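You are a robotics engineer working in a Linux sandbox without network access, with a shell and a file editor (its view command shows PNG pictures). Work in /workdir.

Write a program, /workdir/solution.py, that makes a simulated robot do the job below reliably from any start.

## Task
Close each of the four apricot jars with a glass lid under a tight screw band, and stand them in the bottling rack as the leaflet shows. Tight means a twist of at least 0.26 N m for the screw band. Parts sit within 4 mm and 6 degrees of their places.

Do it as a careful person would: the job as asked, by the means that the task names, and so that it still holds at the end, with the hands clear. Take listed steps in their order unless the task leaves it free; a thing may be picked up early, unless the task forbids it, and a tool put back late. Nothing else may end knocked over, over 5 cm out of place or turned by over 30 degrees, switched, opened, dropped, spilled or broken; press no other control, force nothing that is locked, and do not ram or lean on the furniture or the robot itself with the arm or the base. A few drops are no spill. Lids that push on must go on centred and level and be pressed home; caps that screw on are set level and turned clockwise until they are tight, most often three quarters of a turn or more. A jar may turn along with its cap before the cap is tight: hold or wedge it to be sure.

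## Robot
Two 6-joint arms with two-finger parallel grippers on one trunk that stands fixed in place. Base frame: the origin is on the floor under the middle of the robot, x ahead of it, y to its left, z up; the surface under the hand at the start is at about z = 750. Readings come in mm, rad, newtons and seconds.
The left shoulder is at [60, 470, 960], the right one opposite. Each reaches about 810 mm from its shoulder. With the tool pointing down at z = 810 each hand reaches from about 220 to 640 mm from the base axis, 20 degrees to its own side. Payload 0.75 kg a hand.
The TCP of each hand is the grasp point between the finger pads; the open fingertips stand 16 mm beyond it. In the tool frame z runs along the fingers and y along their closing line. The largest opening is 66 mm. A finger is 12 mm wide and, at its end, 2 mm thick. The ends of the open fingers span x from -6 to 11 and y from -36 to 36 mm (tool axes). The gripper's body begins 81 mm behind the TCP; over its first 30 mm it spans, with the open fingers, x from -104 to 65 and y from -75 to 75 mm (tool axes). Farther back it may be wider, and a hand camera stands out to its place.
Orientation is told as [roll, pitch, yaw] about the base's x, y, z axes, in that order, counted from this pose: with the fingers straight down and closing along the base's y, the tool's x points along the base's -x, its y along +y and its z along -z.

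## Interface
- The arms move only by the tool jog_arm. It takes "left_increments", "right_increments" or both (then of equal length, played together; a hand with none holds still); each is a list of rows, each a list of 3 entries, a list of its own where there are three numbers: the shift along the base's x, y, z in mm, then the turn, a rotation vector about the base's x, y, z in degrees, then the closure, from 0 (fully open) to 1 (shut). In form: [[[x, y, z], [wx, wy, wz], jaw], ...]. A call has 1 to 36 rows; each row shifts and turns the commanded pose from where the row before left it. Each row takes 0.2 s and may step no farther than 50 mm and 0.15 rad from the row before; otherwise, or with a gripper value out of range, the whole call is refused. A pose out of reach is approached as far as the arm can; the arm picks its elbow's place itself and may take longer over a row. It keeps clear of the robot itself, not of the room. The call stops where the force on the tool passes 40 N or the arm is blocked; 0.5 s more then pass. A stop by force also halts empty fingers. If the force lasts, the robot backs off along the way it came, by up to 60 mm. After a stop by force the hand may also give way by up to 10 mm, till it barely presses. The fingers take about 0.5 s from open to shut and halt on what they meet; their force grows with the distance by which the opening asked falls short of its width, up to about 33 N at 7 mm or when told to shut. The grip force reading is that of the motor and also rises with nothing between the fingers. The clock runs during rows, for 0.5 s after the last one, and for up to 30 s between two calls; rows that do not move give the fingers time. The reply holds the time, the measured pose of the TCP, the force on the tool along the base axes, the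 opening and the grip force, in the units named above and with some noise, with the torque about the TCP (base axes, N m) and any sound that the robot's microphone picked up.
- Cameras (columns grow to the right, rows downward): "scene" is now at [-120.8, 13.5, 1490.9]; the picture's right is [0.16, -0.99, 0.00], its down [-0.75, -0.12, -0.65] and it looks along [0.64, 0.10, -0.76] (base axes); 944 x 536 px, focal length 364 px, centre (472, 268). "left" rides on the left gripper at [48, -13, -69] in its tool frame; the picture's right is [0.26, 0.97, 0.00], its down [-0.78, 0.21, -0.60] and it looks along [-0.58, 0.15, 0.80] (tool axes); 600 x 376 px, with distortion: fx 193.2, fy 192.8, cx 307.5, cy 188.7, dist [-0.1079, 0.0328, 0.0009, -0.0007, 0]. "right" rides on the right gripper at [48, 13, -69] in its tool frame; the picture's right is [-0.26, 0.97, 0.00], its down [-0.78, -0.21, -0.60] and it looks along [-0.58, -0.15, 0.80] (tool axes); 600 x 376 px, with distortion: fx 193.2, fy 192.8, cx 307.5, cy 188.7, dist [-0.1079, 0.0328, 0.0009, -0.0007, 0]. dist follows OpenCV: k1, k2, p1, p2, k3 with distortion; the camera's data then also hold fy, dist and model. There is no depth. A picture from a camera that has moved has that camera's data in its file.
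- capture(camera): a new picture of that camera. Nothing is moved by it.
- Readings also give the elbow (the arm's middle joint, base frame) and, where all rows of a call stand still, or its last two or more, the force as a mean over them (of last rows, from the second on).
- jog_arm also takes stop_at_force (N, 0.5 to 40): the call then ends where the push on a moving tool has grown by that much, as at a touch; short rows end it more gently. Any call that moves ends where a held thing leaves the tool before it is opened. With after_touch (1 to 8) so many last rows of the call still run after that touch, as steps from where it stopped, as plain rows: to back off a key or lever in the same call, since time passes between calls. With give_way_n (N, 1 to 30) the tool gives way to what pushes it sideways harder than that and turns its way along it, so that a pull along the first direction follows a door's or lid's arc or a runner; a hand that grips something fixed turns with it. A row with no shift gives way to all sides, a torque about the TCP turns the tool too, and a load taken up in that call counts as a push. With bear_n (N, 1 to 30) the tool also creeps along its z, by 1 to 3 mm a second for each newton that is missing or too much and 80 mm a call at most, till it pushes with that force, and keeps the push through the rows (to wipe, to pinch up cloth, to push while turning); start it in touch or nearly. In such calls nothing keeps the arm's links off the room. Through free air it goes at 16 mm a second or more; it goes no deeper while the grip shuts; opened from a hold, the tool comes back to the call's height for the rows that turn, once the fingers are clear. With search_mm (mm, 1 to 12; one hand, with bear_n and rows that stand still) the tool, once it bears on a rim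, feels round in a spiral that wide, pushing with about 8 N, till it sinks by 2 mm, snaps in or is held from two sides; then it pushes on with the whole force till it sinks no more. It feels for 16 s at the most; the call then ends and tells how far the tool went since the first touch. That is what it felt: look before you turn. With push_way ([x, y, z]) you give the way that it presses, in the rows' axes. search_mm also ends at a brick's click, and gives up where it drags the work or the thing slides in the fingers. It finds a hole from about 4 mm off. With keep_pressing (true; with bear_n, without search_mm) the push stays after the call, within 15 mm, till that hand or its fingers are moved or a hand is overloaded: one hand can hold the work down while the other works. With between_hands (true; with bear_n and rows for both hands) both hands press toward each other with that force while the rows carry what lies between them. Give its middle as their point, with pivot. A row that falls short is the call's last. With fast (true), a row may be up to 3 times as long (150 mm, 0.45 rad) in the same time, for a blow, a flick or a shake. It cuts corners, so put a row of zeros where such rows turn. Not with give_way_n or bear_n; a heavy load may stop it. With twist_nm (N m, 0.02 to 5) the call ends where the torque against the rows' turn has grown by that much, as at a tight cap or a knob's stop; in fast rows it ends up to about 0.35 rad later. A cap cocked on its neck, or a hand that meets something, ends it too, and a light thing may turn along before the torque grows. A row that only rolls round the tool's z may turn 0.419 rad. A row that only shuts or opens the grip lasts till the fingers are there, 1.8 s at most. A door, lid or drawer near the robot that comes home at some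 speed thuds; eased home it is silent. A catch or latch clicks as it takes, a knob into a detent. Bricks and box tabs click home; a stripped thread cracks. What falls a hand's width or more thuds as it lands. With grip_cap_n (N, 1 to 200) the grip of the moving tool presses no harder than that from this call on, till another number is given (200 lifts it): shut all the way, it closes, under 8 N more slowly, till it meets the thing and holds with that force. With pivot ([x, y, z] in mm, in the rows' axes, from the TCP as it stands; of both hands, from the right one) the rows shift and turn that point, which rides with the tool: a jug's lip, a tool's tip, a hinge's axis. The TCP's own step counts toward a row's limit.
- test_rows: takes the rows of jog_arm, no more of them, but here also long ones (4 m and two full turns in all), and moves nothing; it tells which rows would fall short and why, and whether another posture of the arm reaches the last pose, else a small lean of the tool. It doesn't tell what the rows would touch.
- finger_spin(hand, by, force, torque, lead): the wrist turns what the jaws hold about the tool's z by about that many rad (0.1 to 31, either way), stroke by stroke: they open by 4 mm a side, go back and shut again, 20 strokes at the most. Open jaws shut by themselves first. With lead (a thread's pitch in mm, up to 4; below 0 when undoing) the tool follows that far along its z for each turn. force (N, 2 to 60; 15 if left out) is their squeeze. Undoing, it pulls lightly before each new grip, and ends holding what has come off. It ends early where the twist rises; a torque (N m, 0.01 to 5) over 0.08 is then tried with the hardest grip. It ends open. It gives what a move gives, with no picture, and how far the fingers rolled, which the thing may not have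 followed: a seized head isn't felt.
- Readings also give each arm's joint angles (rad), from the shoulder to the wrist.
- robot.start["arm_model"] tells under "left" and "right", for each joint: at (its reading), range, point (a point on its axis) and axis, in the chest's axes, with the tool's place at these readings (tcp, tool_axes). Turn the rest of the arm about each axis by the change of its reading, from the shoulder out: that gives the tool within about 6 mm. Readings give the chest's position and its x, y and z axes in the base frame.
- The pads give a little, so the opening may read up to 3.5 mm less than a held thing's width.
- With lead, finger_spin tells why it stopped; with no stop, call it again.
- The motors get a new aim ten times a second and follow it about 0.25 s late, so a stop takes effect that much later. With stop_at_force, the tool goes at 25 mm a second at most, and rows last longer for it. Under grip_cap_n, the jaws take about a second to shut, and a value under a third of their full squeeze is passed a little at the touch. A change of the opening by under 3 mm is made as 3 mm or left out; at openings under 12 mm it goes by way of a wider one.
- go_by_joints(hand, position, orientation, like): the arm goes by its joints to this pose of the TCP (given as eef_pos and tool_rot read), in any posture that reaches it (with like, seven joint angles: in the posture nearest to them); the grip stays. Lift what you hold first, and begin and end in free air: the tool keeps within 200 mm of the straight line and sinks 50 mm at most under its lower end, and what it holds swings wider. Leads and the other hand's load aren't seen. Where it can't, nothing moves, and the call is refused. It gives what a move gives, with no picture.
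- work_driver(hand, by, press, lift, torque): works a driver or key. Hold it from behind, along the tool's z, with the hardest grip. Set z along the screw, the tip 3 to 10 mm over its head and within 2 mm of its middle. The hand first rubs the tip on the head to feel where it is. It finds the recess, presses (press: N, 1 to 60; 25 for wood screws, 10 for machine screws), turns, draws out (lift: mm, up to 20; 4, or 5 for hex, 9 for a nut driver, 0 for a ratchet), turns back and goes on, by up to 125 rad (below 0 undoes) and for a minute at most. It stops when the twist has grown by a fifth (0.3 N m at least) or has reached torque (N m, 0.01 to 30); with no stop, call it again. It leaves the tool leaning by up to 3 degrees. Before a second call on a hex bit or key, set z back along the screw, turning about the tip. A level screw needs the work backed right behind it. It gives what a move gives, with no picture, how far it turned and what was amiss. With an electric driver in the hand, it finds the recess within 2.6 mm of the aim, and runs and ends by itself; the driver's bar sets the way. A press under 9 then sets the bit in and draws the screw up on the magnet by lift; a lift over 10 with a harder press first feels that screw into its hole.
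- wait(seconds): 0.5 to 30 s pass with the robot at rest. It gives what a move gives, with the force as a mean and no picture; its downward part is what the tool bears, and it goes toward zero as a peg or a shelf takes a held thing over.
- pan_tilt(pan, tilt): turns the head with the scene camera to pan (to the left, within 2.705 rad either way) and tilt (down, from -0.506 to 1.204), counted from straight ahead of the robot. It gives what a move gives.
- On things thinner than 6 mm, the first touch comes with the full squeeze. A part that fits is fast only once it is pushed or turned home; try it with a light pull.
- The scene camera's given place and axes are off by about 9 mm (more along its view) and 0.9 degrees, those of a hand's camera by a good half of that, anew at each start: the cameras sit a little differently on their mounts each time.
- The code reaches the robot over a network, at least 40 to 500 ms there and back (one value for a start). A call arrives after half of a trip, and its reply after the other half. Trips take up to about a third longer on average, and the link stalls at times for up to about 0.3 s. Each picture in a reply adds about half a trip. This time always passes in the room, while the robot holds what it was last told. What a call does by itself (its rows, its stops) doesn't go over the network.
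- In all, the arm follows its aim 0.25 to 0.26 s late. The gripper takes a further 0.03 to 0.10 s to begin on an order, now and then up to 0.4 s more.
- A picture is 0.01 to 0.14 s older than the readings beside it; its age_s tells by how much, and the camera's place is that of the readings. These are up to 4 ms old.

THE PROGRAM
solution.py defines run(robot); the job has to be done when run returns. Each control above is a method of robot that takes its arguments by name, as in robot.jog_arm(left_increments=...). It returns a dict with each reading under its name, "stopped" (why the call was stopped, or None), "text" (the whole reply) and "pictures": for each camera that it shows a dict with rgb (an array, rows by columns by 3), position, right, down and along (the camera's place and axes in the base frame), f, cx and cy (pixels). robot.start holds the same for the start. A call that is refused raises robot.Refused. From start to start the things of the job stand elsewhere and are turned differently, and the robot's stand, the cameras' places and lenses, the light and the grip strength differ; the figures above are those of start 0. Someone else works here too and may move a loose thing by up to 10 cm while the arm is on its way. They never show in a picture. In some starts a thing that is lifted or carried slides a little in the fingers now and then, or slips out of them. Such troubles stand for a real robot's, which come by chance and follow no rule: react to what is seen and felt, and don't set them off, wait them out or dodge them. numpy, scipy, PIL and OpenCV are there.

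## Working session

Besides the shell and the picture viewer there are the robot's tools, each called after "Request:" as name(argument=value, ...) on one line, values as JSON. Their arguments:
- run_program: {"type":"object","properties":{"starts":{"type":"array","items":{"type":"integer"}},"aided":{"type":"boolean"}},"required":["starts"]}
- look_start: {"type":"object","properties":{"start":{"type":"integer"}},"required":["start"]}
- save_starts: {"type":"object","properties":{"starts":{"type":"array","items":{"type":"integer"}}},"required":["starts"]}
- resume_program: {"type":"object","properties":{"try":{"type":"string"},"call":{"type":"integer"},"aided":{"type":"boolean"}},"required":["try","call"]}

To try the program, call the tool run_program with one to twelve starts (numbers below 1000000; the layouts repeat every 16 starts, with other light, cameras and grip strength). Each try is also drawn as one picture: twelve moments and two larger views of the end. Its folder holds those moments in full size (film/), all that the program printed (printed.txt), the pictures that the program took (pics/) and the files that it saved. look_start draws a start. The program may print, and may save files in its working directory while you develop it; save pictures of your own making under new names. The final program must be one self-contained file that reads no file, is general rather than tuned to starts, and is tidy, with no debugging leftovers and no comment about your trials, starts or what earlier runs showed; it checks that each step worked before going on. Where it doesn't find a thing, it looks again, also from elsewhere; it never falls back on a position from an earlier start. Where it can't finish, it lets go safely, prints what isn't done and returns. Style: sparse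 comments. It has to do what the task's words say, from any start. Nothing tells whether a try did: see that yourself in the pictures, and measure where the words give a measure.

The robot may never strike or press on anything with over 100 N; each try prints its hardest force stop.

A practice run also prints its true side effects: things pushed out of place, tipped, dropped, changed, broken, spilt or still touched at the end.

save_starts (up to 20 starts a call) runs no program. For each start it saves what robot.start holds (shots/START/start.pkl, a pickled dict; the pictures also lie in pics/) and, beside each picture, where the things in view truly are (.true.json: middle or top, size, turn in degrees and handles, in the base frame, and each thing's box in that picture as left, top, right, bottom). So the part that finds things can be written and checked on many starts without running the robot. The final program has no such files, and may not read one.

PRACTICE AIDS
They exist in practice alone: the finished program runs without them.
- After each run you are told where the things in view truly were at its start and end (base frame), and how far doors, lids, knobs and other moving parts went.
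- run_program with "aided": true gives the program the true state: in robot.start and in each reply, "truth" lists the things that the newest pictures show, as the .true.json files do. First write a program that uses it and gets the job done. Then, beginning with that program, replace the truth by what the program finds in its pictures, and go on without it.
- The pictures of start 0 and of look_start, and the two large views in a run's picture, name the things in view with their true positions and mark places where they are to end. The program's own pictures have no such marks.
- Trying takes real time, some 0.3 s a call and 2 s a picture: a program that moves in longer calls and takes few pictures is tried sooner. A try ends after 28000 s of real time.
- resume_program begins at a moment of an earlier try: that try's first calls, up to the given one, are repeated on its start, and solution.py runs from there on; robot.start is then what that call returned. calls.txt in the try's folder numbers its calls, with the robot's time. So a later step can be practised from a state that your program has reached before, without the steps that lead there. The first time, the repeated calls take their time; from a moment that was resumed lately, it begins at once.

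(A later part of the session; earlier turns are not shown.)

View /workdir/runs/056_start179/film.png

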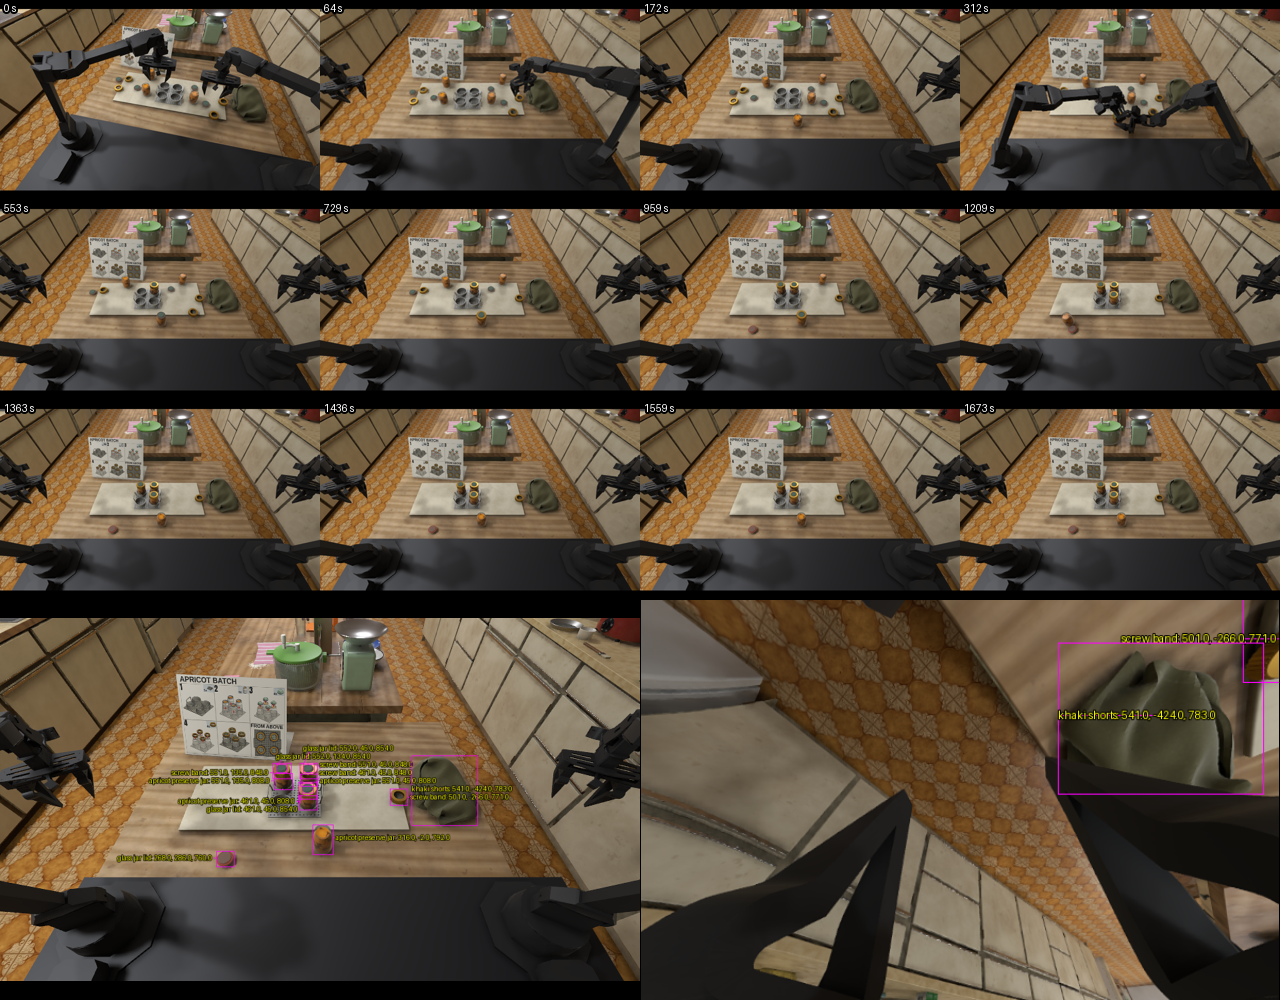

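View /workdir/runs/056_start185/film.png

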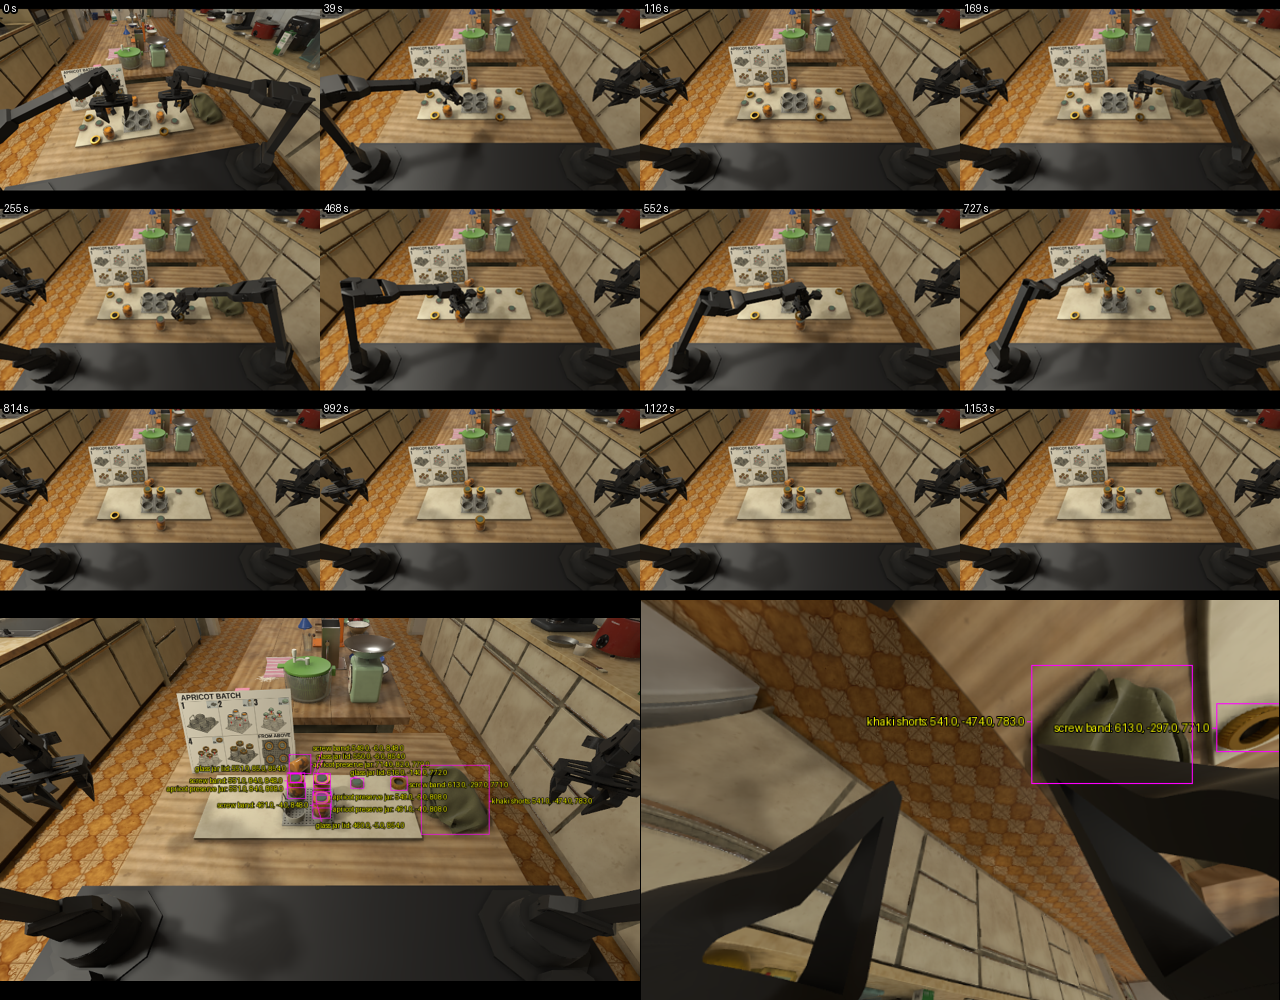

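```bash
cd /workdir && cat src/job.py
```

```text
class Trouble(Exception):
    """A step did not work out."""


def require(condition, trouble):
    if not condition:
        raise Trouble(trouble)


STOPPED = "the arm was stopped"
STAGES = [OPEN, LIDDED, BANDED, CLOSED]
MOST_STEPS = 44
TIGHT = 0.38
STROKE = np.radians(84)


class Job:
    def __init__(self, robot):
        self.robot = robot
        self.arms = left, right = Arm(robot, "left"), Arm(robot, "right")
        left.partner, right.partner = right, left
        self.room = self.eye = self.jar = self.askew = None
        self.racked, self.rechecked = set(), set()
        self.doubt = self.done = False

    def travel(self, arm, p, R):
        for _ in range(4):
            plan = plan_travel(self.room, arm, p, R)
            require(plan, "no clear way for the %s arm" % arm.side)
            rise, route, fall = plan
            top = arm.p + rise * UP
            require(not rise or arm.move(top, rest=1), STOPPED)
            if arm.p[2] > top[2] - 8:
                break
        else:
            raise Trouble("the %s arm could not rise" % arm.side)
        for goal in route:
            require(arm.swing(goal), STOPPED)
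        require(not fall or arm.move(p, R), STOPPED)

    def park(self, arm):
        p = arm.chain.shoulder + [250, 120 * arm.sign, 40]
        if np.linalg.norm(arm.p - p) < 40:
            return
        if self.room:
            self.travel(arm, p, arm.facing(p))
        else:
            require(arm.swing(arm.posture(p, arm.facing(p))), STOPPED)

    def scene_view(self):
        time.sleep(0.25)
        view = View(self.robot.capture(camera="scene")["pictures"]["scene"])
        if self.eye:
            view.p, view.R = self.eye
            view.balance(board_colour(view, self.room.board))
        return view

    def find_fixtures(self):
        for pan, tilt in ((0, 0.85), (0.25, 0.75), (-0.25, 0.75), (0, 0.95)):
            self.robot.pan_tilt(pan=pan, tilt=tilt)
            view = self.scene_view()
            board, board_share = find_board(view)
            rack, rack_share = find_rack(view, board)
            if min(board_share, rack_share) > 0.45:
                self.room, self.eye = Room(board, rack), (view.p, view.R)
                self.room.span = table_span(view, board)
                return
        raise Trouble("the board and the rack were not found")

    def calibration_views(self, arm):
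        """Pictures of the board and the rack from varied postures of one arm."""
        board, rack, side = self.room.board, self.room.rack.p, arm.sign
        corner, far, near = (board.p + board.R @ [x, y * side, 0] for x, y in ((-110, 300), (100, 300), (-150, 60)))
        views = []
        for target, tilt, spin, z in ((corner, 0, 0, 925), (far, 20, 0, 915), (corner, 15, -70, 930),
                                      (rack, 25, -70, 930), (near, 0, -130, 925), (rack, 0, 0, 1010),
                                      (rack, 30, 0, 915), (rack, 25, 70, 930), (near, 0, 135, 920),
                                      (rack, 48, 20, 915), (rack, 65, 0, 915)):
            R = arm.facing(target, tilt, spin * side)
            ray, eye = R @ [-0.28, 0.07 * side, 0.96], R @ arm.mount[0]
            p = target - eye + ray * max((z - target[2] + eye[2]) / ray[2], -330) * [1, 1, 0]
            p[2] = z
            inward = unit((arm.chain.shoulder - p) * [1, 1, 0])
            p = next((p + s * inward for s in range(0, 400, 20) if arm.posture(p + s * inward, R) is not None), None)
            if p is not None and self.room.clearance(arm, p, R) > 20 and plan_travel(self.room, arm, p, R):
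                self.travel(arm, p, R)
                views.append(arm.look())
        self.park(arm)
        return views

    def prepare(self):
        self.room = self.eye = None
        for arm in self.arms:
            self.park(arm)
        self.find_fixtures()
        self.survey()
        fixtures = [self.room.board, self.room.rack]
        views = [view for arm in self.arms for view in self.calibration_views(arm)]
        require(np.median(calibrate(self.arms, views, fixtures)) > 0.4, "the arms could not be calibrated")
        for arm in self.arms:
            arm.read(arm.reply)
        view = self.scene_view()
        sight(view, fixtures, 12, 1, (12, 8, 6, 4, 3, 2.5), 10)
        self.eye = view.p, view.R

    def in_rack(self):
        return [Part(CLOSED, self.room.cup(i)) for i in self.racked]

    def check_rack(self, view):
        """Follows the rack if someone has moved it."""
        mask, rack = view.clear.copy(), self.room.rack
        for jar in self.in_rack():
            jar.hide(view)
        share = settle(view, Fixture(rack_shape, rack.p, rack.R), 2, 1, (3, 2.5))
        if share < 0.35:
            view.clear = mask.copy()
            found, better = find_rack(view, self.room.board)
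            if better > share + 0.1 and np.linalg.norm(found.p - rack.p) > 6:
                self.room.rack = found
        view.clear = mask

    def follow_jar(self, view, grid, others):
        """Finds the jar in work again if it has fallen or been moved."""
        if self.jar.stays(view):
            return
        mask, self.doubt = view.clear.copy(), True
        if self.jar.kind.cover:
            for other in others:
                if other.stays(view, other.score - 0.3):
                    other.hide(view)
            found = find_parts(view, self.jar.kind, self.room, grid, 2, 0.8)
            self.jar = max(found, key=lambda part: part.score, default=self.jar)
        view.clear = mask

    def survey(self):
        """Finds everything anew, with both arms out of the way."""
        for arm in self.arms:
            self.park(arm)
        room, view = self.room, self.scene_view()
        grid = plan_grid([room.board.p[0] - 40, room.board.p[1]], 320, 640, 4, BOARD)
        keep_to_table(view, room)
        room.cloth = find_cloth(view, grid)
        self.check_rack(view)
        for cup in sorted(self.racked - self.rechecked):
            if not self.jar and Part(CLOSED, room.cup(cup)).cover().likeness(view) < 0.15:
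                self.racked.remove(cup)
                self.rechecked.add(cup)
                self.jar, self.doubt = Part(CLOSED, room.cup(cup)), True
        open_jars = [part for part in room.parts if part.kind is OPEN and part is not self.jar]
        room.parts = self.in_rack()
        for jar in room.parts:
            jar.hide(view)
        if self.jar:
            self.follow_jar(view, grid, open_jars)
        fallen = [jar for jar in open_jars if jar.tilt > 55 and jar.seen_closely and jar.stays(view)]
        for part in filter(None, (self.jar, self.askew, *fallen)):
            room.parts.append(part)
            part.hide(view)
        stage = STAGES.index(self.jar.kind) if self.jar else -1
        missing = {kind: 4 - len(self.racked) - (stage >= used) for kind, used in ((OPEN, 0), (BAND, 2), (LID, 1))}
        missing[OPEN] -= len(fallen)
        for least_score in (1.0, 0.6):
            for kind in missing:
                found = find_parts(view, kind, room, grid, missing[kind], least_score)
                missing[kind] -= len(found)
                room.parts += found

    def search(self, kind):
        """Goes over the table with the hands' cameras. Gives each part of a kind that is new."""
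        room = self.room
        for arm in self.arms:
            for x, y, spin in ((330, 100, 0), (500, 150, 0), (450, 400, -50), (400, 450, 30), (260, 200, -70)):
                p = np.array([x, y * arm.sign, 950.0])
                R = arm.facing(p, 10, spin * arm.sign)
                if not plan_travel(room, arm, p, R):
                    continue
                self.travel(arm, p, R)
                view = arm.look()
                keep_to_table(view, room)
                for part in room.parts:
                    part.hide(view)
                for part in find_parts(view, kind, room, plan_grid(p, 260, 260, 4, BOARD), 2, 0.9):
                    if part.p[0] < room.board.p[0] + 260:
                        yield part
            self.park(arm)

    def choose(self, kind, place, spare):
        """The next part of a kind to fetch, or None. Where the head sees none, the hands look for one."""
        if not any(part.kind is kind and part not in spare for part in self.room.parts):
            self.room.parts += itertools.islice(self.search(kind), 1)
        return most_urgent(self.room, self.arms, kind, place, spare)

    def inspect(self, arm, part):
        """Looks at a resting part with a hand's camera and corrects its pose. Gives how far it was off, in mm."""
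        view = arm.look()
        if arm.held:
            self.measure_hold(arm, view).hide(view)
        foot = part.p - 12 * part.axis
        standing = Part(part.kind, [*foot[:2], self.room.level_at(foot) + part.kind.half])
        found = best_fit(view, [part, standing] if part.tilt > 55 else [part], 7, self.room)
        if found.score < 1.2:
            grid = plan_grid(part.p, 111, 111, 3, self.room.level_at(part.p))
            mask = view.clear.copy()
            keep_to_table(view, self.room)
            for neighbour in self.room.parts:
                if neighbour is not part and neighbour.kind.tone == part.kind.tone:
                    neighbour.hide(view)
            others = find_parts(view, part.kind, self.room, grid, 1, 0.6)
            found = max([found, *others], key=lambda guess: guess.score - 0.2 * (guess.tilt > part.tilt + 55))
            view.clear = mask
        found = best_fit(view, [found], 2, self.room)
        part.seen_closely = found.score > 0.7
        require(part.seen_closely, "the %s is not where it was" % part.kind.name)
        change = np.linalg.norm((found.p - part.p) * [1, 1, 0.5]) + 30 * np.linalg.norm(found.axis - part.axis)
        part.p, part.axis, part.score = found.p, found.axis, found.score
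        return change

    def check_hold(self, arm):
        require(arm.width > arm.held.kind.widths[0], "the %s slipped out" % arm.held.kind.name)

    def measure_hold(self, arm, view):
        """Finds how the held part sits in the fingers, where it may slide and pivot. Gives it in the base frame."""
        self.check_hold(arm)
        part = arm.held.carried_to(arm.p, arm.R)
        pads = min((arm.point([0, 0, 8]) - part.p) @ part.axis, part.kind.top - 3)

        def fit(guess, slide, degrees, blur, doubt):
            about_pads = np.kron(np.eye(2), arm.R.T) @ carried(pads * guess.axis)
            play = np.array([slide, 0.5, slide, 0.3, np.radians(degrees) * LEVER, 0.3])
            found = guess.fitted(view, about_pads.T @ np.diag(play ** -2) @ about_pads, blur)
            found.score -= doubt
            return found

        guesses = [fit(part, 0.25, 0.1, 2, 0), fit(part, 3, 0.1, 6, 0.06)]
        if part.kind in STAGES:
            guesses += [fit(Part(part.kind, part.p - slide * part.axis, part.axis), 4, 3, 6, 0.2) for slide in (12, 24)]
        for angle in np.radians(np.arange(-30, 31, 10)):
            guess = fit(part.pivoted(pads, arm.R[:, 1], angle), 2, 6, 4, 0.12)
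            guess.score -= 0.4 * np.linalg.norm(guess.axis - part.axis)
            if (view.p - guess.p) @ guess.axis > 0 or part.kind in STAGES:
                guesses.append(guess)
        found = max(guesses, key=lambda guess: guess.score)
        if found.score > 0.7:
            arm.held, part = in_frame(found, arm.p, arm.R), found
        return part

    def approach(self, part, place, spare, axis):
        """Brings a hand just over a part, looking twice. Gives the grasp."""
        kind = part.kind
        for _ in range(4):
            grasp = plan_grasp(self.room, self.arms, part, place, spare, axis)
            require(grasp, "the %s is out of reach" % kind.name)
            arm, planned = grasp.arm, Part(kind, part.p, part.axis)
            self.park(arm.partner)
            if abs(arm.width - kind.opening) > 2:
                arm.grip(kind.opening)
            self.travel(arm, grasp.p + (grasp.depth + 42) * grasp.way, grasp.R)
            if self.inspect(arm, part) > 9:
                continue
            change = swivel(planned.axis, part.axis)
            offset, R = change @ (grasp.p - planned.p), change @ grasp.R
            require(arm.close_in(part.p + offset, R, grasp.way, [grasp.depth + 14]), STOPPED)
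            if self.inspect(arm, part) < 5:
                grasp.p, grasp.R = part.p + offset, R
                return grasp
            arm.move(arm.p + 30 * grasp.way)
        raise Trouble("the %s keeps moving" % kind.name)

    def pick(self, part, place, spare=(), axis=UP):
        """Takes a part so that it can be set down at a place with this axis. Gives the arm that holds it."""
        kind, grasp = part.kind, self.approach(part, place, spare, axis)
        arm = grasp.arm
        stages = np.linspace(grasp.depth + 4, 0, 3 + (grasp.depth > 30))
        require(arm.close_in(grasp.p, grasp.R, grasp.way, stages), STOPPED)
        require(np.linalg.norm(arm.p - grasp.p) < 6, "the fingers did not get round the %s" % kind.name)
        for _ in range(3):
            if arm.grip(0) < kind.widths[1] or kind is not LID:
                break
            arm.grip(kind.opening + 5)
            arm.move(arm.p + 2.5 * part.axis, rest=2)
        require(kind.widths[0] < arm.width < kind.widths[1], "the fingers missed the %s" % kind.name)
        arm.held = in_frame(part, arm.p, arm.R)
        arm.held.p[1] = 0
        self.room.parts.remove(part)
        self.lift(arm)
        self.measure_hold(arm, arm.look())
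        return arm

    def way_in(self, arm, part, strength):
        """A free level move toward the shoulder, if need be, that eases its load to about this strength."""
        needed = 48 * (arm.strain(arm.q) - strength) * (part.kind in STAGES)
        inward = unit((arm.chain.shoulder - part.p) * [1, 1, 0])
        for share, angle in itertools.product((1, 0.8, 0.6, 0.4), np.radians([0, 20, -20, 40, -40, 55, -55])):
            way = turn(UP * angle) @ inward * share * needed / np.cos(angle)
            if needed > 0 and self.room.thing_gap(part.p - 30 * UP + np.outer([0.5, 0.75, 1], way), 29, ()).min() > 8:
                return way
        return np.zeros(3)

    def lift(self, arm):
        """The shoulder can't raise a jar at full stretch, so that is drawn nearer on its way up."""
        start = arm.p[2]
        for strength, height in ((10.3, 35), (9.7, 43), (9.3, 43)):
            way = self.way_in(arm, arm.held.carried_to(arm.p, arm.R), strength)
            if way.any() or arm.p[2] < start + 12:
                require(arm.move([*(arm.p + way)[:2], start + height], step=12 if way.any() else 20, rest=1), STOPPED)
            if strength < 10 and arm.p[2] > start + 12:
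                return
        raise Trouble("the %s could not be lifted" % arm.held.kind.name)

    def carry(self, arm, place, spare=(), axis=UP):
        """Brings the held part near a place, to where the hand's camera sees past it onto that place."""
        kind = arm.held.kind
        placing = plan_placing(self.room, arm, arm.held, place, spare, axis)
        require(placing, "the %s can't be set down there" % kind.name)
        views = [(placing.p + height * UP, placing.R) for height in (56, 46)]
        if kind in (LID, BAND):
            lean = np.arccos(-placing.R[2, 2])
            axes = [placing.R @ turn([0, -max(np.radians(tilt) - lean, 0), 0]) for tilt in (20, 30, 10, 40)]
            views = [(place - R @ [38, 0, 68], R) for R in axes]
        for p, R in views:
            if plan_travel(self.room, arm, p, R):
                return self.travel(arm, p, R)
        raise Trouble("no clear way for the %s" % kind.name)

    def lower(self, arm, place, stages, axis=UP):
        """Brings the held part in line at these heights over a place. Gives its miss at the last."""
        R = swivel(arm.R @ arm.held.axis, axis) @ arm.R
        reachable = arm.posture(place - R @ arm.held.p, R) is not None
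        require(reachable, "the %s has turned in the fingers" % arm.held.kind.name)
        require(arm.close_in(place, R, UP, stages, arm.held.p), STOPPED)
        self.check_hold(arm)
        return arm.point(arm.held.p) - place - stages[-1] * UP

    def seat(self, arm, place, stages, play, rim):
        """Lowers the held part into a seat; where it lands on the rim, tries round about. Gives whether it went in."""
        heights = []
        ring = [place] + [place + play * turn(UP * angle)[0] for angle in np.radians([0, 180, 60, 240, 120, 300])]
        for spot in ring:
            heights.append(self.lower(arm, spot, stages[-2:] if heights else stages)[2])
            if heights[-1] < max(rim, heights[0] - 4):
                return True
            arm.lag[2] = 0
        return self.lower(arm, ring[np.argmin(heights)], stages[-2:])[2] < rim + 1.5

    def let_go(self, arm):
        part, arm.held = arm.held, None
        depth = part.kind.top + (part.p - [0, 0, 16]) @ part.axis if part else 40
        arm.grip(min(66, part.kind.opening + 6) if part else 66)
        way = ways_out(arm.R[None])[0]
        for shift in ((depth + 32) * way, (depth + 10) * way, 50 * UP):
            if arm.move(arm.p + shift, step=20):
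                break

    def set_down(self, arm, place, axis=UP):
        """Brings the held part to rest on a level place."""
        self.carry(arm, place, (), axis)
        self.measure_hold(arm, arm.look())
        miss = self.lower(arm, place, (20, 6, -2), axis)
        require(miss[2] < 12, "the %s did not come down" % arm.held.kind.name)

    def shift(self, parts, aside):
        """Moves one of some parts to a free place off the middle. A fallen jar may have to stay on its side."""
        for part in parts:
            places = free_places(self.room, part.kind, [340, aside * np.sign(part.p[1])], [])[:30:3]
            goal = next((Part(part.kind, p) for _, p in places if plan_grasp(self.room, self.arms, part, p, [])), None)
            if not goal and part.kind.mass and part.tilt > 40:
                goal = choose_bed(self.room, self.arms, part)
            if goal:
                arm = self.pick(part, goal.p, (), goal.axis)
                self.set_down(arm, goal.p, goal.axis)
                part.p, part.axis = goal.p, goal.axis
                self.room.parts.append(part)
                return self.let_go(arm)
        raise Trouble("a part is out of reach")

    def bring_nearer(self, kind):
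        parts = [part for part in self.room.parts if part.kind is kind and part is not self.jar]
        require(parts, "no %s was found" % kind.name)
        self.shift(parts, 120)

    def make_room(self):
        parts = [part for part in self.room.parts if part.kind is not CLOSED and np.linalg.norm(part.p - STATION) < 200]
        require(parts, "there is no free place to work")
        parts.sort(key=lambda part: np.linalg.norm(part.p - STATION))
        self.shift(parts, 320)

    def fetch_jar(self):
        station = choose_station(self.room, self.arms, [self.jar])
        if station is None:
            return self.make_room()
        jar = self.jar or self.choose(OPEN, station, [])
        if not jar:
            return self.bring_nearer(OPEN)
        if self.jar and not plan_grasp(self.room, self.arms, jar, station, []):
            return self.shift([jar], 120)
        arm = self.pick(jar, station)
        self.jar = Part(jar.kind, station)
        self.set_down(arm, station)
        self.let_go(arm)
        self.room.parts.append(self.jar)
        self.inspect(arm, self.jar)

    def put_on(self, kind):
        """Sets a lid or a band on the jar, or sets it on anew if it lies askew."""
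        jar = self.jar
        part = self.askew or self.choose(kind, jar.p + 46 * UP, [jar])
        if not part:
            return self.bring_nearer(kind)
        arm = self.pick(part, jar.p + 46 * UP, [jar])
        self.askew = None
        for _ in range(3):
            self.carry(arm, jar.p + 46 * UP, [jar])
            if self.inspect(arm, jar) < 15:
                break
        stages, rim = ((36, 20, 10, -1), 5.5) if kind is LID else ((38, 24, 15, -1), 7)
        require(self.seat(arm, jar.p + 46 * UP, stages, 2.2, rim), "the %s does not go on" % kind.name)
        self.let_go(arm)
        require(self.check_cover(arm, kind), "the %s did not stay on" % kind.name)

    def find_cover(self, arm, kind, height):
        view, cover = arm.look(), Part(kind, self.jar.p + height * UP)
        return max((cover.fitted(view, freedom(5, 3, 6), blur) for blur in (3, 8)), key=lambda guess: guess.score)

    def check_cover(self, arm, kind):
        """Gives whether a lid or a band is on the jar, and notes whether it sits right."""
        cover = self.find_cover(arm, kind, 46)
        if cover.score < 0.8:
            return False
        offset = cover.p - self.jar.p
        seated = np.hypot(*offset[:2]) < 3.5 and offset[2] < 52 and cover.tilt < 8
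        self.askew = None if seated else cover
        self.jar.kind = STAGES[(kind is BAND) + int(seated)]
        return True

    def review(self):
        """Looks closely at the jar in work, to tell where it is and how far it has got."""
        jar, self.doubt, self.askew = self.jar, False, None
        views = [(arm, arm.facing(jar.p, tilt)) for tilt in (0, 20, 40, 60) for arm in self.arms]
        for arm, R in views:
            p = jar.p + 50 * UP - R @ [0, 0, 60]
            if plan_travel(self.room, arm, p, R):
                self.travel(arm, p, R)
                break
        else:
            return
        for jar.kind in [CLOSED] if jar.kind is CLOSED else [BANDED, LIDDED, OPEN]:
            with contextlib.suppress(Trouble):
                self.inspect(arm, jar)
                if jar.kind is CLOSED:
                    return self.note_if_racked()
                if jar.kind is OPEN or self.check_cover(arm, jar.kind.cover):
                    return
        self.room.parts = [part for part in self.room.parts if part is not jar and part.tilt < 40]
        self.jar = next(self.search(CLOSED), jar) if jar.kind is CLOSED else None

    def centre_on_band(self, arm):
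        band = self.find_cover(arm, BAND, 44)
        require(band.score > 0.45 and np.linalg.norm(band.p - self.jar.cover().p) < 15, "the jar is not where it was")
        self.jar.p = np.r_[band.p[:2], self.jar.p[2]]

    def hold_jar(self, hold):
        jar, holder, offset = self.jar, hold.arm, hold.p - self.jar.p
        holder.grip(66)
        self.travel(holder, hold.p + 60 * hold.way + 10 * UP, hold.R)
        self.centre_on_band(holder)
        require(holder.close_in(jar.p + offset, hold.R, hold.way, (44, 24, 8, 0)), STOPPED)
        require(holder.grip(0) > 52, "the fingers missed the jar")

    def is_tight(self, arm):
        """Tries the band with a steady twist, read both from the wrist's torque and from how far the wrist lags."""
        for degrees in (3, 4.5, 6):
            arm.roll(arm.q[5] - arm.sign * np.radians(degrees), rest=3)
            if min(arm.reply[arm.side + "_wrist_torque"][2], 9 * abs(arm.aim[5] - arm.q[5])) > TIGHT:
                return True
        return False

    def screw(self, arm, toward_holder):
        """Turns the band till it is tight, in strokes that keep the hand's wide sides away from the other hand."""
        R = np.array([toward_holder, cross(toward_holder, UP), -UP]).T
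        arm.grip(66)
        self.travel(arm, self.jar.p + 100 * UP, R)
        self.centre_on_band(arm)
        p = self.jar.p + 55 * UP
        require(arm.close_in(p, R, UP, (22, 10, 0)), STOPPED)
        middle = arm.q[5]
        for _ in range(18):
            require(arm.roll(middle + arm.sign * STROKE / 2), STOPPED)
            if np.linalg.norm(arm.p - p) > 2:
                require(arm.close_in(p, turn(cross(arm.R[:, 2], -UP)) @ arm.R, UP, [0]), STOPPED)
            require(52 < arm.grip(0) < 59, "the fingers missed the band")
            if not arm.roll(middle - arm.sign * STROKE / 2, twist_nm=0.4) and self.is_tight(arm):
                return
            arm.grip(66)
        raise Trouble("the band does not get tight")

    def tighten(self):
        jar = self.jar
        hold = plan_screwing(self.room, self.arms, jar.p, [jar])
        holder, turner = hold.arm, hold.arm.partner
        try:
            self.hold_jar(hold)
            self.screw(turner, unit(hold.way * [1, 1, 0]))
        finally:
            turner.grip(66)
            turner.move(turner.p + 48 * UP, step=20)
            holder.grip(66)
            holder.move(holder.p + 55 * hold.way, step=20)
        band = self.find_cover(turner, BAND, 40)
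        require(band.score > 0.8 and band.tilt < 8, "the band is not on straight")
        jar.kind, jar.p = CLOSED, np.r_[band.p[:2], jar.p[2]]
        self.park(turner)

    def note_if_racked(self):
        for cup in range(4):
            if self.jar and self.jar.tilt < 5 and np.linalg.norm(self.jar.p - self.room.cup(cup)) < 9:
                self.racked.add(cup)
                self.jar = None

    def rack_jar(self):
        room, jar = self.room, self.jar
        cup = min(set(range(4)) - self.racked)
        arm = self.pick(jar, room.cup(cup))
        self.carry(arm, room.cup(cup))
        view = arm.look()
        self.measure_hold(arm, view).hide(view)
        for other in self.in_rack():
            other.hide(view)
        rack = Fixture(rack_shape, room.rack.p, room.rack.R)
        if settle(view, rack, 3, 1, (8, 6, 4, 3, 2.5)) > 0.2:
            room.rack = rack
        else:
            require(match(view, rack_shape, rack.p, rack.R, 2.5)[3].sum() < 60, "the rack is not where it was")
        require(self.seat(arm, room.cup(cup), (48, 40, 34, 16), 3.5, 7), "the jar did not go into its cup")
        self.lower(arm, room.cup(cup), [-1])
        jar.p = room.cup(cup)
        self.let_go(arm)
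        room.parts.append(jar)
        band = self.find_cover(arm, BAND, 40)
        require(band.score > 0.7 and np.linalg.norm(band.p - jar.cover().p) < 9, "the jar does not stand in its cup")
        self.note_if_racked()

    def step(self):
        """Looks at the table and does what is due next."""
        self.survey()
        if self.jar and self.doubt:
            self.review()
            self.survey()
        jar, self.doubt = self.jar, False
        if len(self.racked) == 4:
            self.done = True
        elif self.askew:
            self.put_on(self.askew.kind)
        elif jar and jar.kind is CLOSED and jar.tilt < 5:
            self.rack_jar()
        elif not jar or jar.tilt > 5 or not plan_screwing(self.room, self.arms, jar.p, [jar]):
            self.fetch_jar()
        elif jar.kind is BANDED:
            self.tighten()
        else:
            self.put_on(LID if jar.kind is OPEN else BAND)

    def put_down(self, arm):
        """Stands the held part on a free place, or failing that lowers it where it is."""
        kind = arm.held.kind
        for _ in range(3):
            with contextlib.suppress(Trouble, self.robot.Refused):
                part = self.measure_hold(arm, arm.look()) if arm.width > kind.widths[0] else None
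                if part and part.p[2] - kind.half > self.room.level_at(part.p) + 8:
                    arm.move(arm.p + 25 * UP, step=12)
                    place = choose_rest(self.room, arm, arm.held)
                    require(place is not None, "there is no free place")
                    self.set_down(arm, place)
                break
            self.room.whim += 0.4
        else:
            for height in (16, 50, 90):
                if arm.move([*arm.p[:2], BOARD + height], stop_at_force=12) or arm.reply["stopped"]:
                    break
        if self.jar and kind is self.jar.kind:
            p = arm.point(arm.held.p)
            self.jar = Part(kind, [*p[:2], self.room.level_at(p) + kind.half]) if kind.cover else None

    def hands_off(self):
        """Lets go of everything safely and clears the table."""
        self.arms[0].order(self.robot.wait, seconds=0.5)
        for arm in sorted(self.arms, key=lambda arm: -arm.p[2]):
            if arm.held:
                self.put_down(arm)
            if arm.held or arm.p[2] < 900:
                self.let_go(arm)
        for arm in self.arms:
            for _ in range(3):
                try:
                    self.park(arm)
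                    break
                except Trouble:
                    inward = unit((arm.chain.shoulder - arm.p) * [1, 1, 0])
                    if not any(arm.move(arm.p + 40 * UP + back * inward) for back in (10, 40)):
                        arm.follow([arm.q - [0, 0.1, 0, 0, 0, 0]])

    def work(self):
        ready, reason, in_a_row = False, "the work took too many steps", 0
        for _ in range(MOST_STEPS):
            try:
                if not ready:
                    self.prepare()
                    ready = True
                self.room.whim = 0.25 * min(in_a_row, 5)
                self.step()
                in_a_row = 0
            except (Trouble, self.robot.Refused) as trouble:
                reason, in_a_row, self.doubt = trouble, in_a_row + 1, True
                self.hands_off()
            if self.done or in_a_row == 7:
                break
        self.hands_off()
        left = 4 - len(self.racked)
        if left:
            print("Not done: %d of the 4 jars are not closed and in the rack, because %s." % (left, reason))


def run(robot):
    Job(robot).work()
```

```bash
cd /workdir && ls runs/056_start179/pics | grep png | tr '\n' ' ' ; echo; ls runs/056_start185/pics | grep png | tr '\n' ' '; echo; head -c 600 runs/056_start179/pics/$(ls runs/056_start179/pics | grep json | tail -1)
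```

```text
000_left.png 000_right.png 000_scene.png 007_scene.png 008_scene.png 011_left.png 015_left.png 019_left.png 022_left.png 026_left.png 030_left.png 033_left.png 037_left.png 041_left.png 045_left.png 048_left.png 055_right.png 058_right.png 062_right.png 066_right.png 069_right.png 073_right.png 077_right.png 080_right.png 084_right.png 088_right.png 091_right.png 095_scene.png 096_scene.png 1002_left.png 1005_left.png 1008_left.png 100_left.png 1011_left.png 1016_right.png 1019_right.png 1022_right.png 1025_right.png 1028_right.png 102_left.png 1032_scene.png 1035_left.png 1036_left.png 1037_left.png 1040_scene.png 1043_left.png 1046_left.png 1049_left.png 1052_left.png 1055_left.png 1060_right.png 1063_right.png 1066_right.png 1069_right.png 1072_right.png 111_left.png 119_left.png 126_left.png 130_scene.png 134_left.png 137_left.png 144_left.png 149_left.png 173_left.png 176_scene.png 180_left.png 182_left.png 189_left.png 194_left.png 202_left.png 206_scene.png 211_right.png 221_left.png 277_left.png 284_scene.png 287_left.png 289_left.png 295_left.png 301_left.png 309_left.png 312_scene.png 315_right.png 317_right.png 326_right.png 331_right.png 337_right.png 340_scene.png 344_right.png 346_right.png 352_right.png 356_right.png 364_right.png 367_scene.png 371_right.png 373_right.png 379_right.png 385_right.png 393_right.png 396_scene.png 401_right.png 410_left.png 457_left.png 464_scene.png 467_left.png 469_left.png 475_left.png 481_left.png 490_left.png 493_scene.png 496_left.png 498_left.png 506_left.png 513_left.png 520_left.png 523_scene.png 527_left.png 529_left.png 535_left.png 545_scene.png 548_left.png 549_left.png 550_left.png 553_scene.png 558_right.png 560_right.png 566_right.png 571_right.png 578_right.png 581_scene.png 585_left.png 588_left.png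 590_left.png 596_left.png 601_left.png 608_left.png 611_scene.png 616_left.png 625_right.png 666_right.png 672_scene.png 675_left.png 677_left.png 683_left.png 688_left.png 696_left.png 699_scene.png 702_right.png 704_right.png 712_right.png 717_right.png 722_right.png 727_scene.png 730_left.png 732_left.png 739_left.png 742_left.png 750_scene.png 753_left.png 755_left.png 762_left.png 767_left.png 773_left.png 776_scene.png 779_left.png 782_left.png 785_left.png 788_left.png 791_left.png 796_right.png 799_right.png 802_right.png 805_right.png 808_right.png 812_scene.png 815_left.png 816_left.png 817_left.png 820_scene.png 823_left.png 826_left.png 829_left.png 832_left.png 835_left.png 840_right.png 843_right.png 846_right.png 849_right.png 852_right.png 856_scene.png 859_left.png 860_left.png 861_left.png 864_scene.png 867_left.png 870_left.png 873_left.png 876_left.png 879_left.png 884_right.png 887_right.png 890_right.png 893_right.png 896_right.png 900_scene.png 903_left.png 904_left.png 905_left.png 908_scene.png 911_left.png 914_left.png 917_left.png 920_left.png 923_left.png 928_right.png 931_right.png 934_right.png 937_right.png 940_right.png 944_scene.png 947_left.png 948_left.png 949_left.png 952_scene.png 955_left.png 958_left.png 961_left.png 964_left.png 967_left.png 972_right.png 975_right.png 978_right.png 981_right.png 984_right.png 988_scene.png 991_left.png 992_left.png 993_left.png 996_scene.png 999_left.png 
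000_left.png 000_right.png 000_scene.png 007_scene.png 008_scene.png 011_left.png 015_left.png 019_left.png 022_left.png 026_left.png 030_left.png 033_left.png 037_left.png 041_left.png 044_left.png 048_left.png 054_right.png 058_right.png 061_right.png 065_right.png 069_right.png 072_right.png 076_right.png 080_right.png 084_right.png 087_right.png 091_right.png 095_scene.png 096_scene.png 100_left.png 102_left.png 117_scene.png 121_right.png 123_right.png 132_right.png 138_right.png 145_right.png 148_scene.png 152_left.png 155_left.png 161_left.png 168_left.png 176_left.png 179_scene.png 182_right.png 184_right.png 191_right.png 196_right.png 204_right.png 207_scene.png 212_right.png 222_left.png 269_left.png 275_scene.png 278_right.png 280_right.png 286_right.png 292_right.png 300_right.png 303_scene.png 306_left.png 308_left.png 315_left.png 321_left.png 327_left.png 330_scene.png 334_left.png 336_left.png 342_left.png 347_left.png 355_left.png 358_scene.png 362_left.png 364_left.png 370_left.png 375_left.png 383_left.png 386_scene.png 391_right.png 400_left.png 447_left.png 453_scene.png 456_left.png 458_left.png 464_left.png 470_left.png 478_left.png 482_scene.png 485_left.png 487_left.png 495_left.png 501_left.png 508_left.png 511_scene.png 515_right.png 517_right.png 523_right.png 527_right.png 534_right.png 537_scene.png 540_left.png 542_left.png 548_left.png 554_left.png 561_left.png 564_scene.png 569_left.png 578_right.png 630_right.png 636_scene.png 639_right.png 641_right.png 647_right.png 652_right.png 660_right.png 663_scene.png 665_scene.png 667_scene.png 669_scene.png 671_scene.png 673_scene.png 675_scene.png 
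{"position": [284.9, 142.5, 1012.8], "right": [0.6227, 0.7779, -0.084], "down": [0.5965, -0.4025, 0.6943], "along": [0.5063, -0.4825, -0.7148], "f": 193.2, "cx": 307.5, "cy": 188.7, "fy": 192.8, "dist": [-0.1079, 0.0328, 0.0009, -0.0007, 0], "model": "radial", "age_s": 0.037}
```

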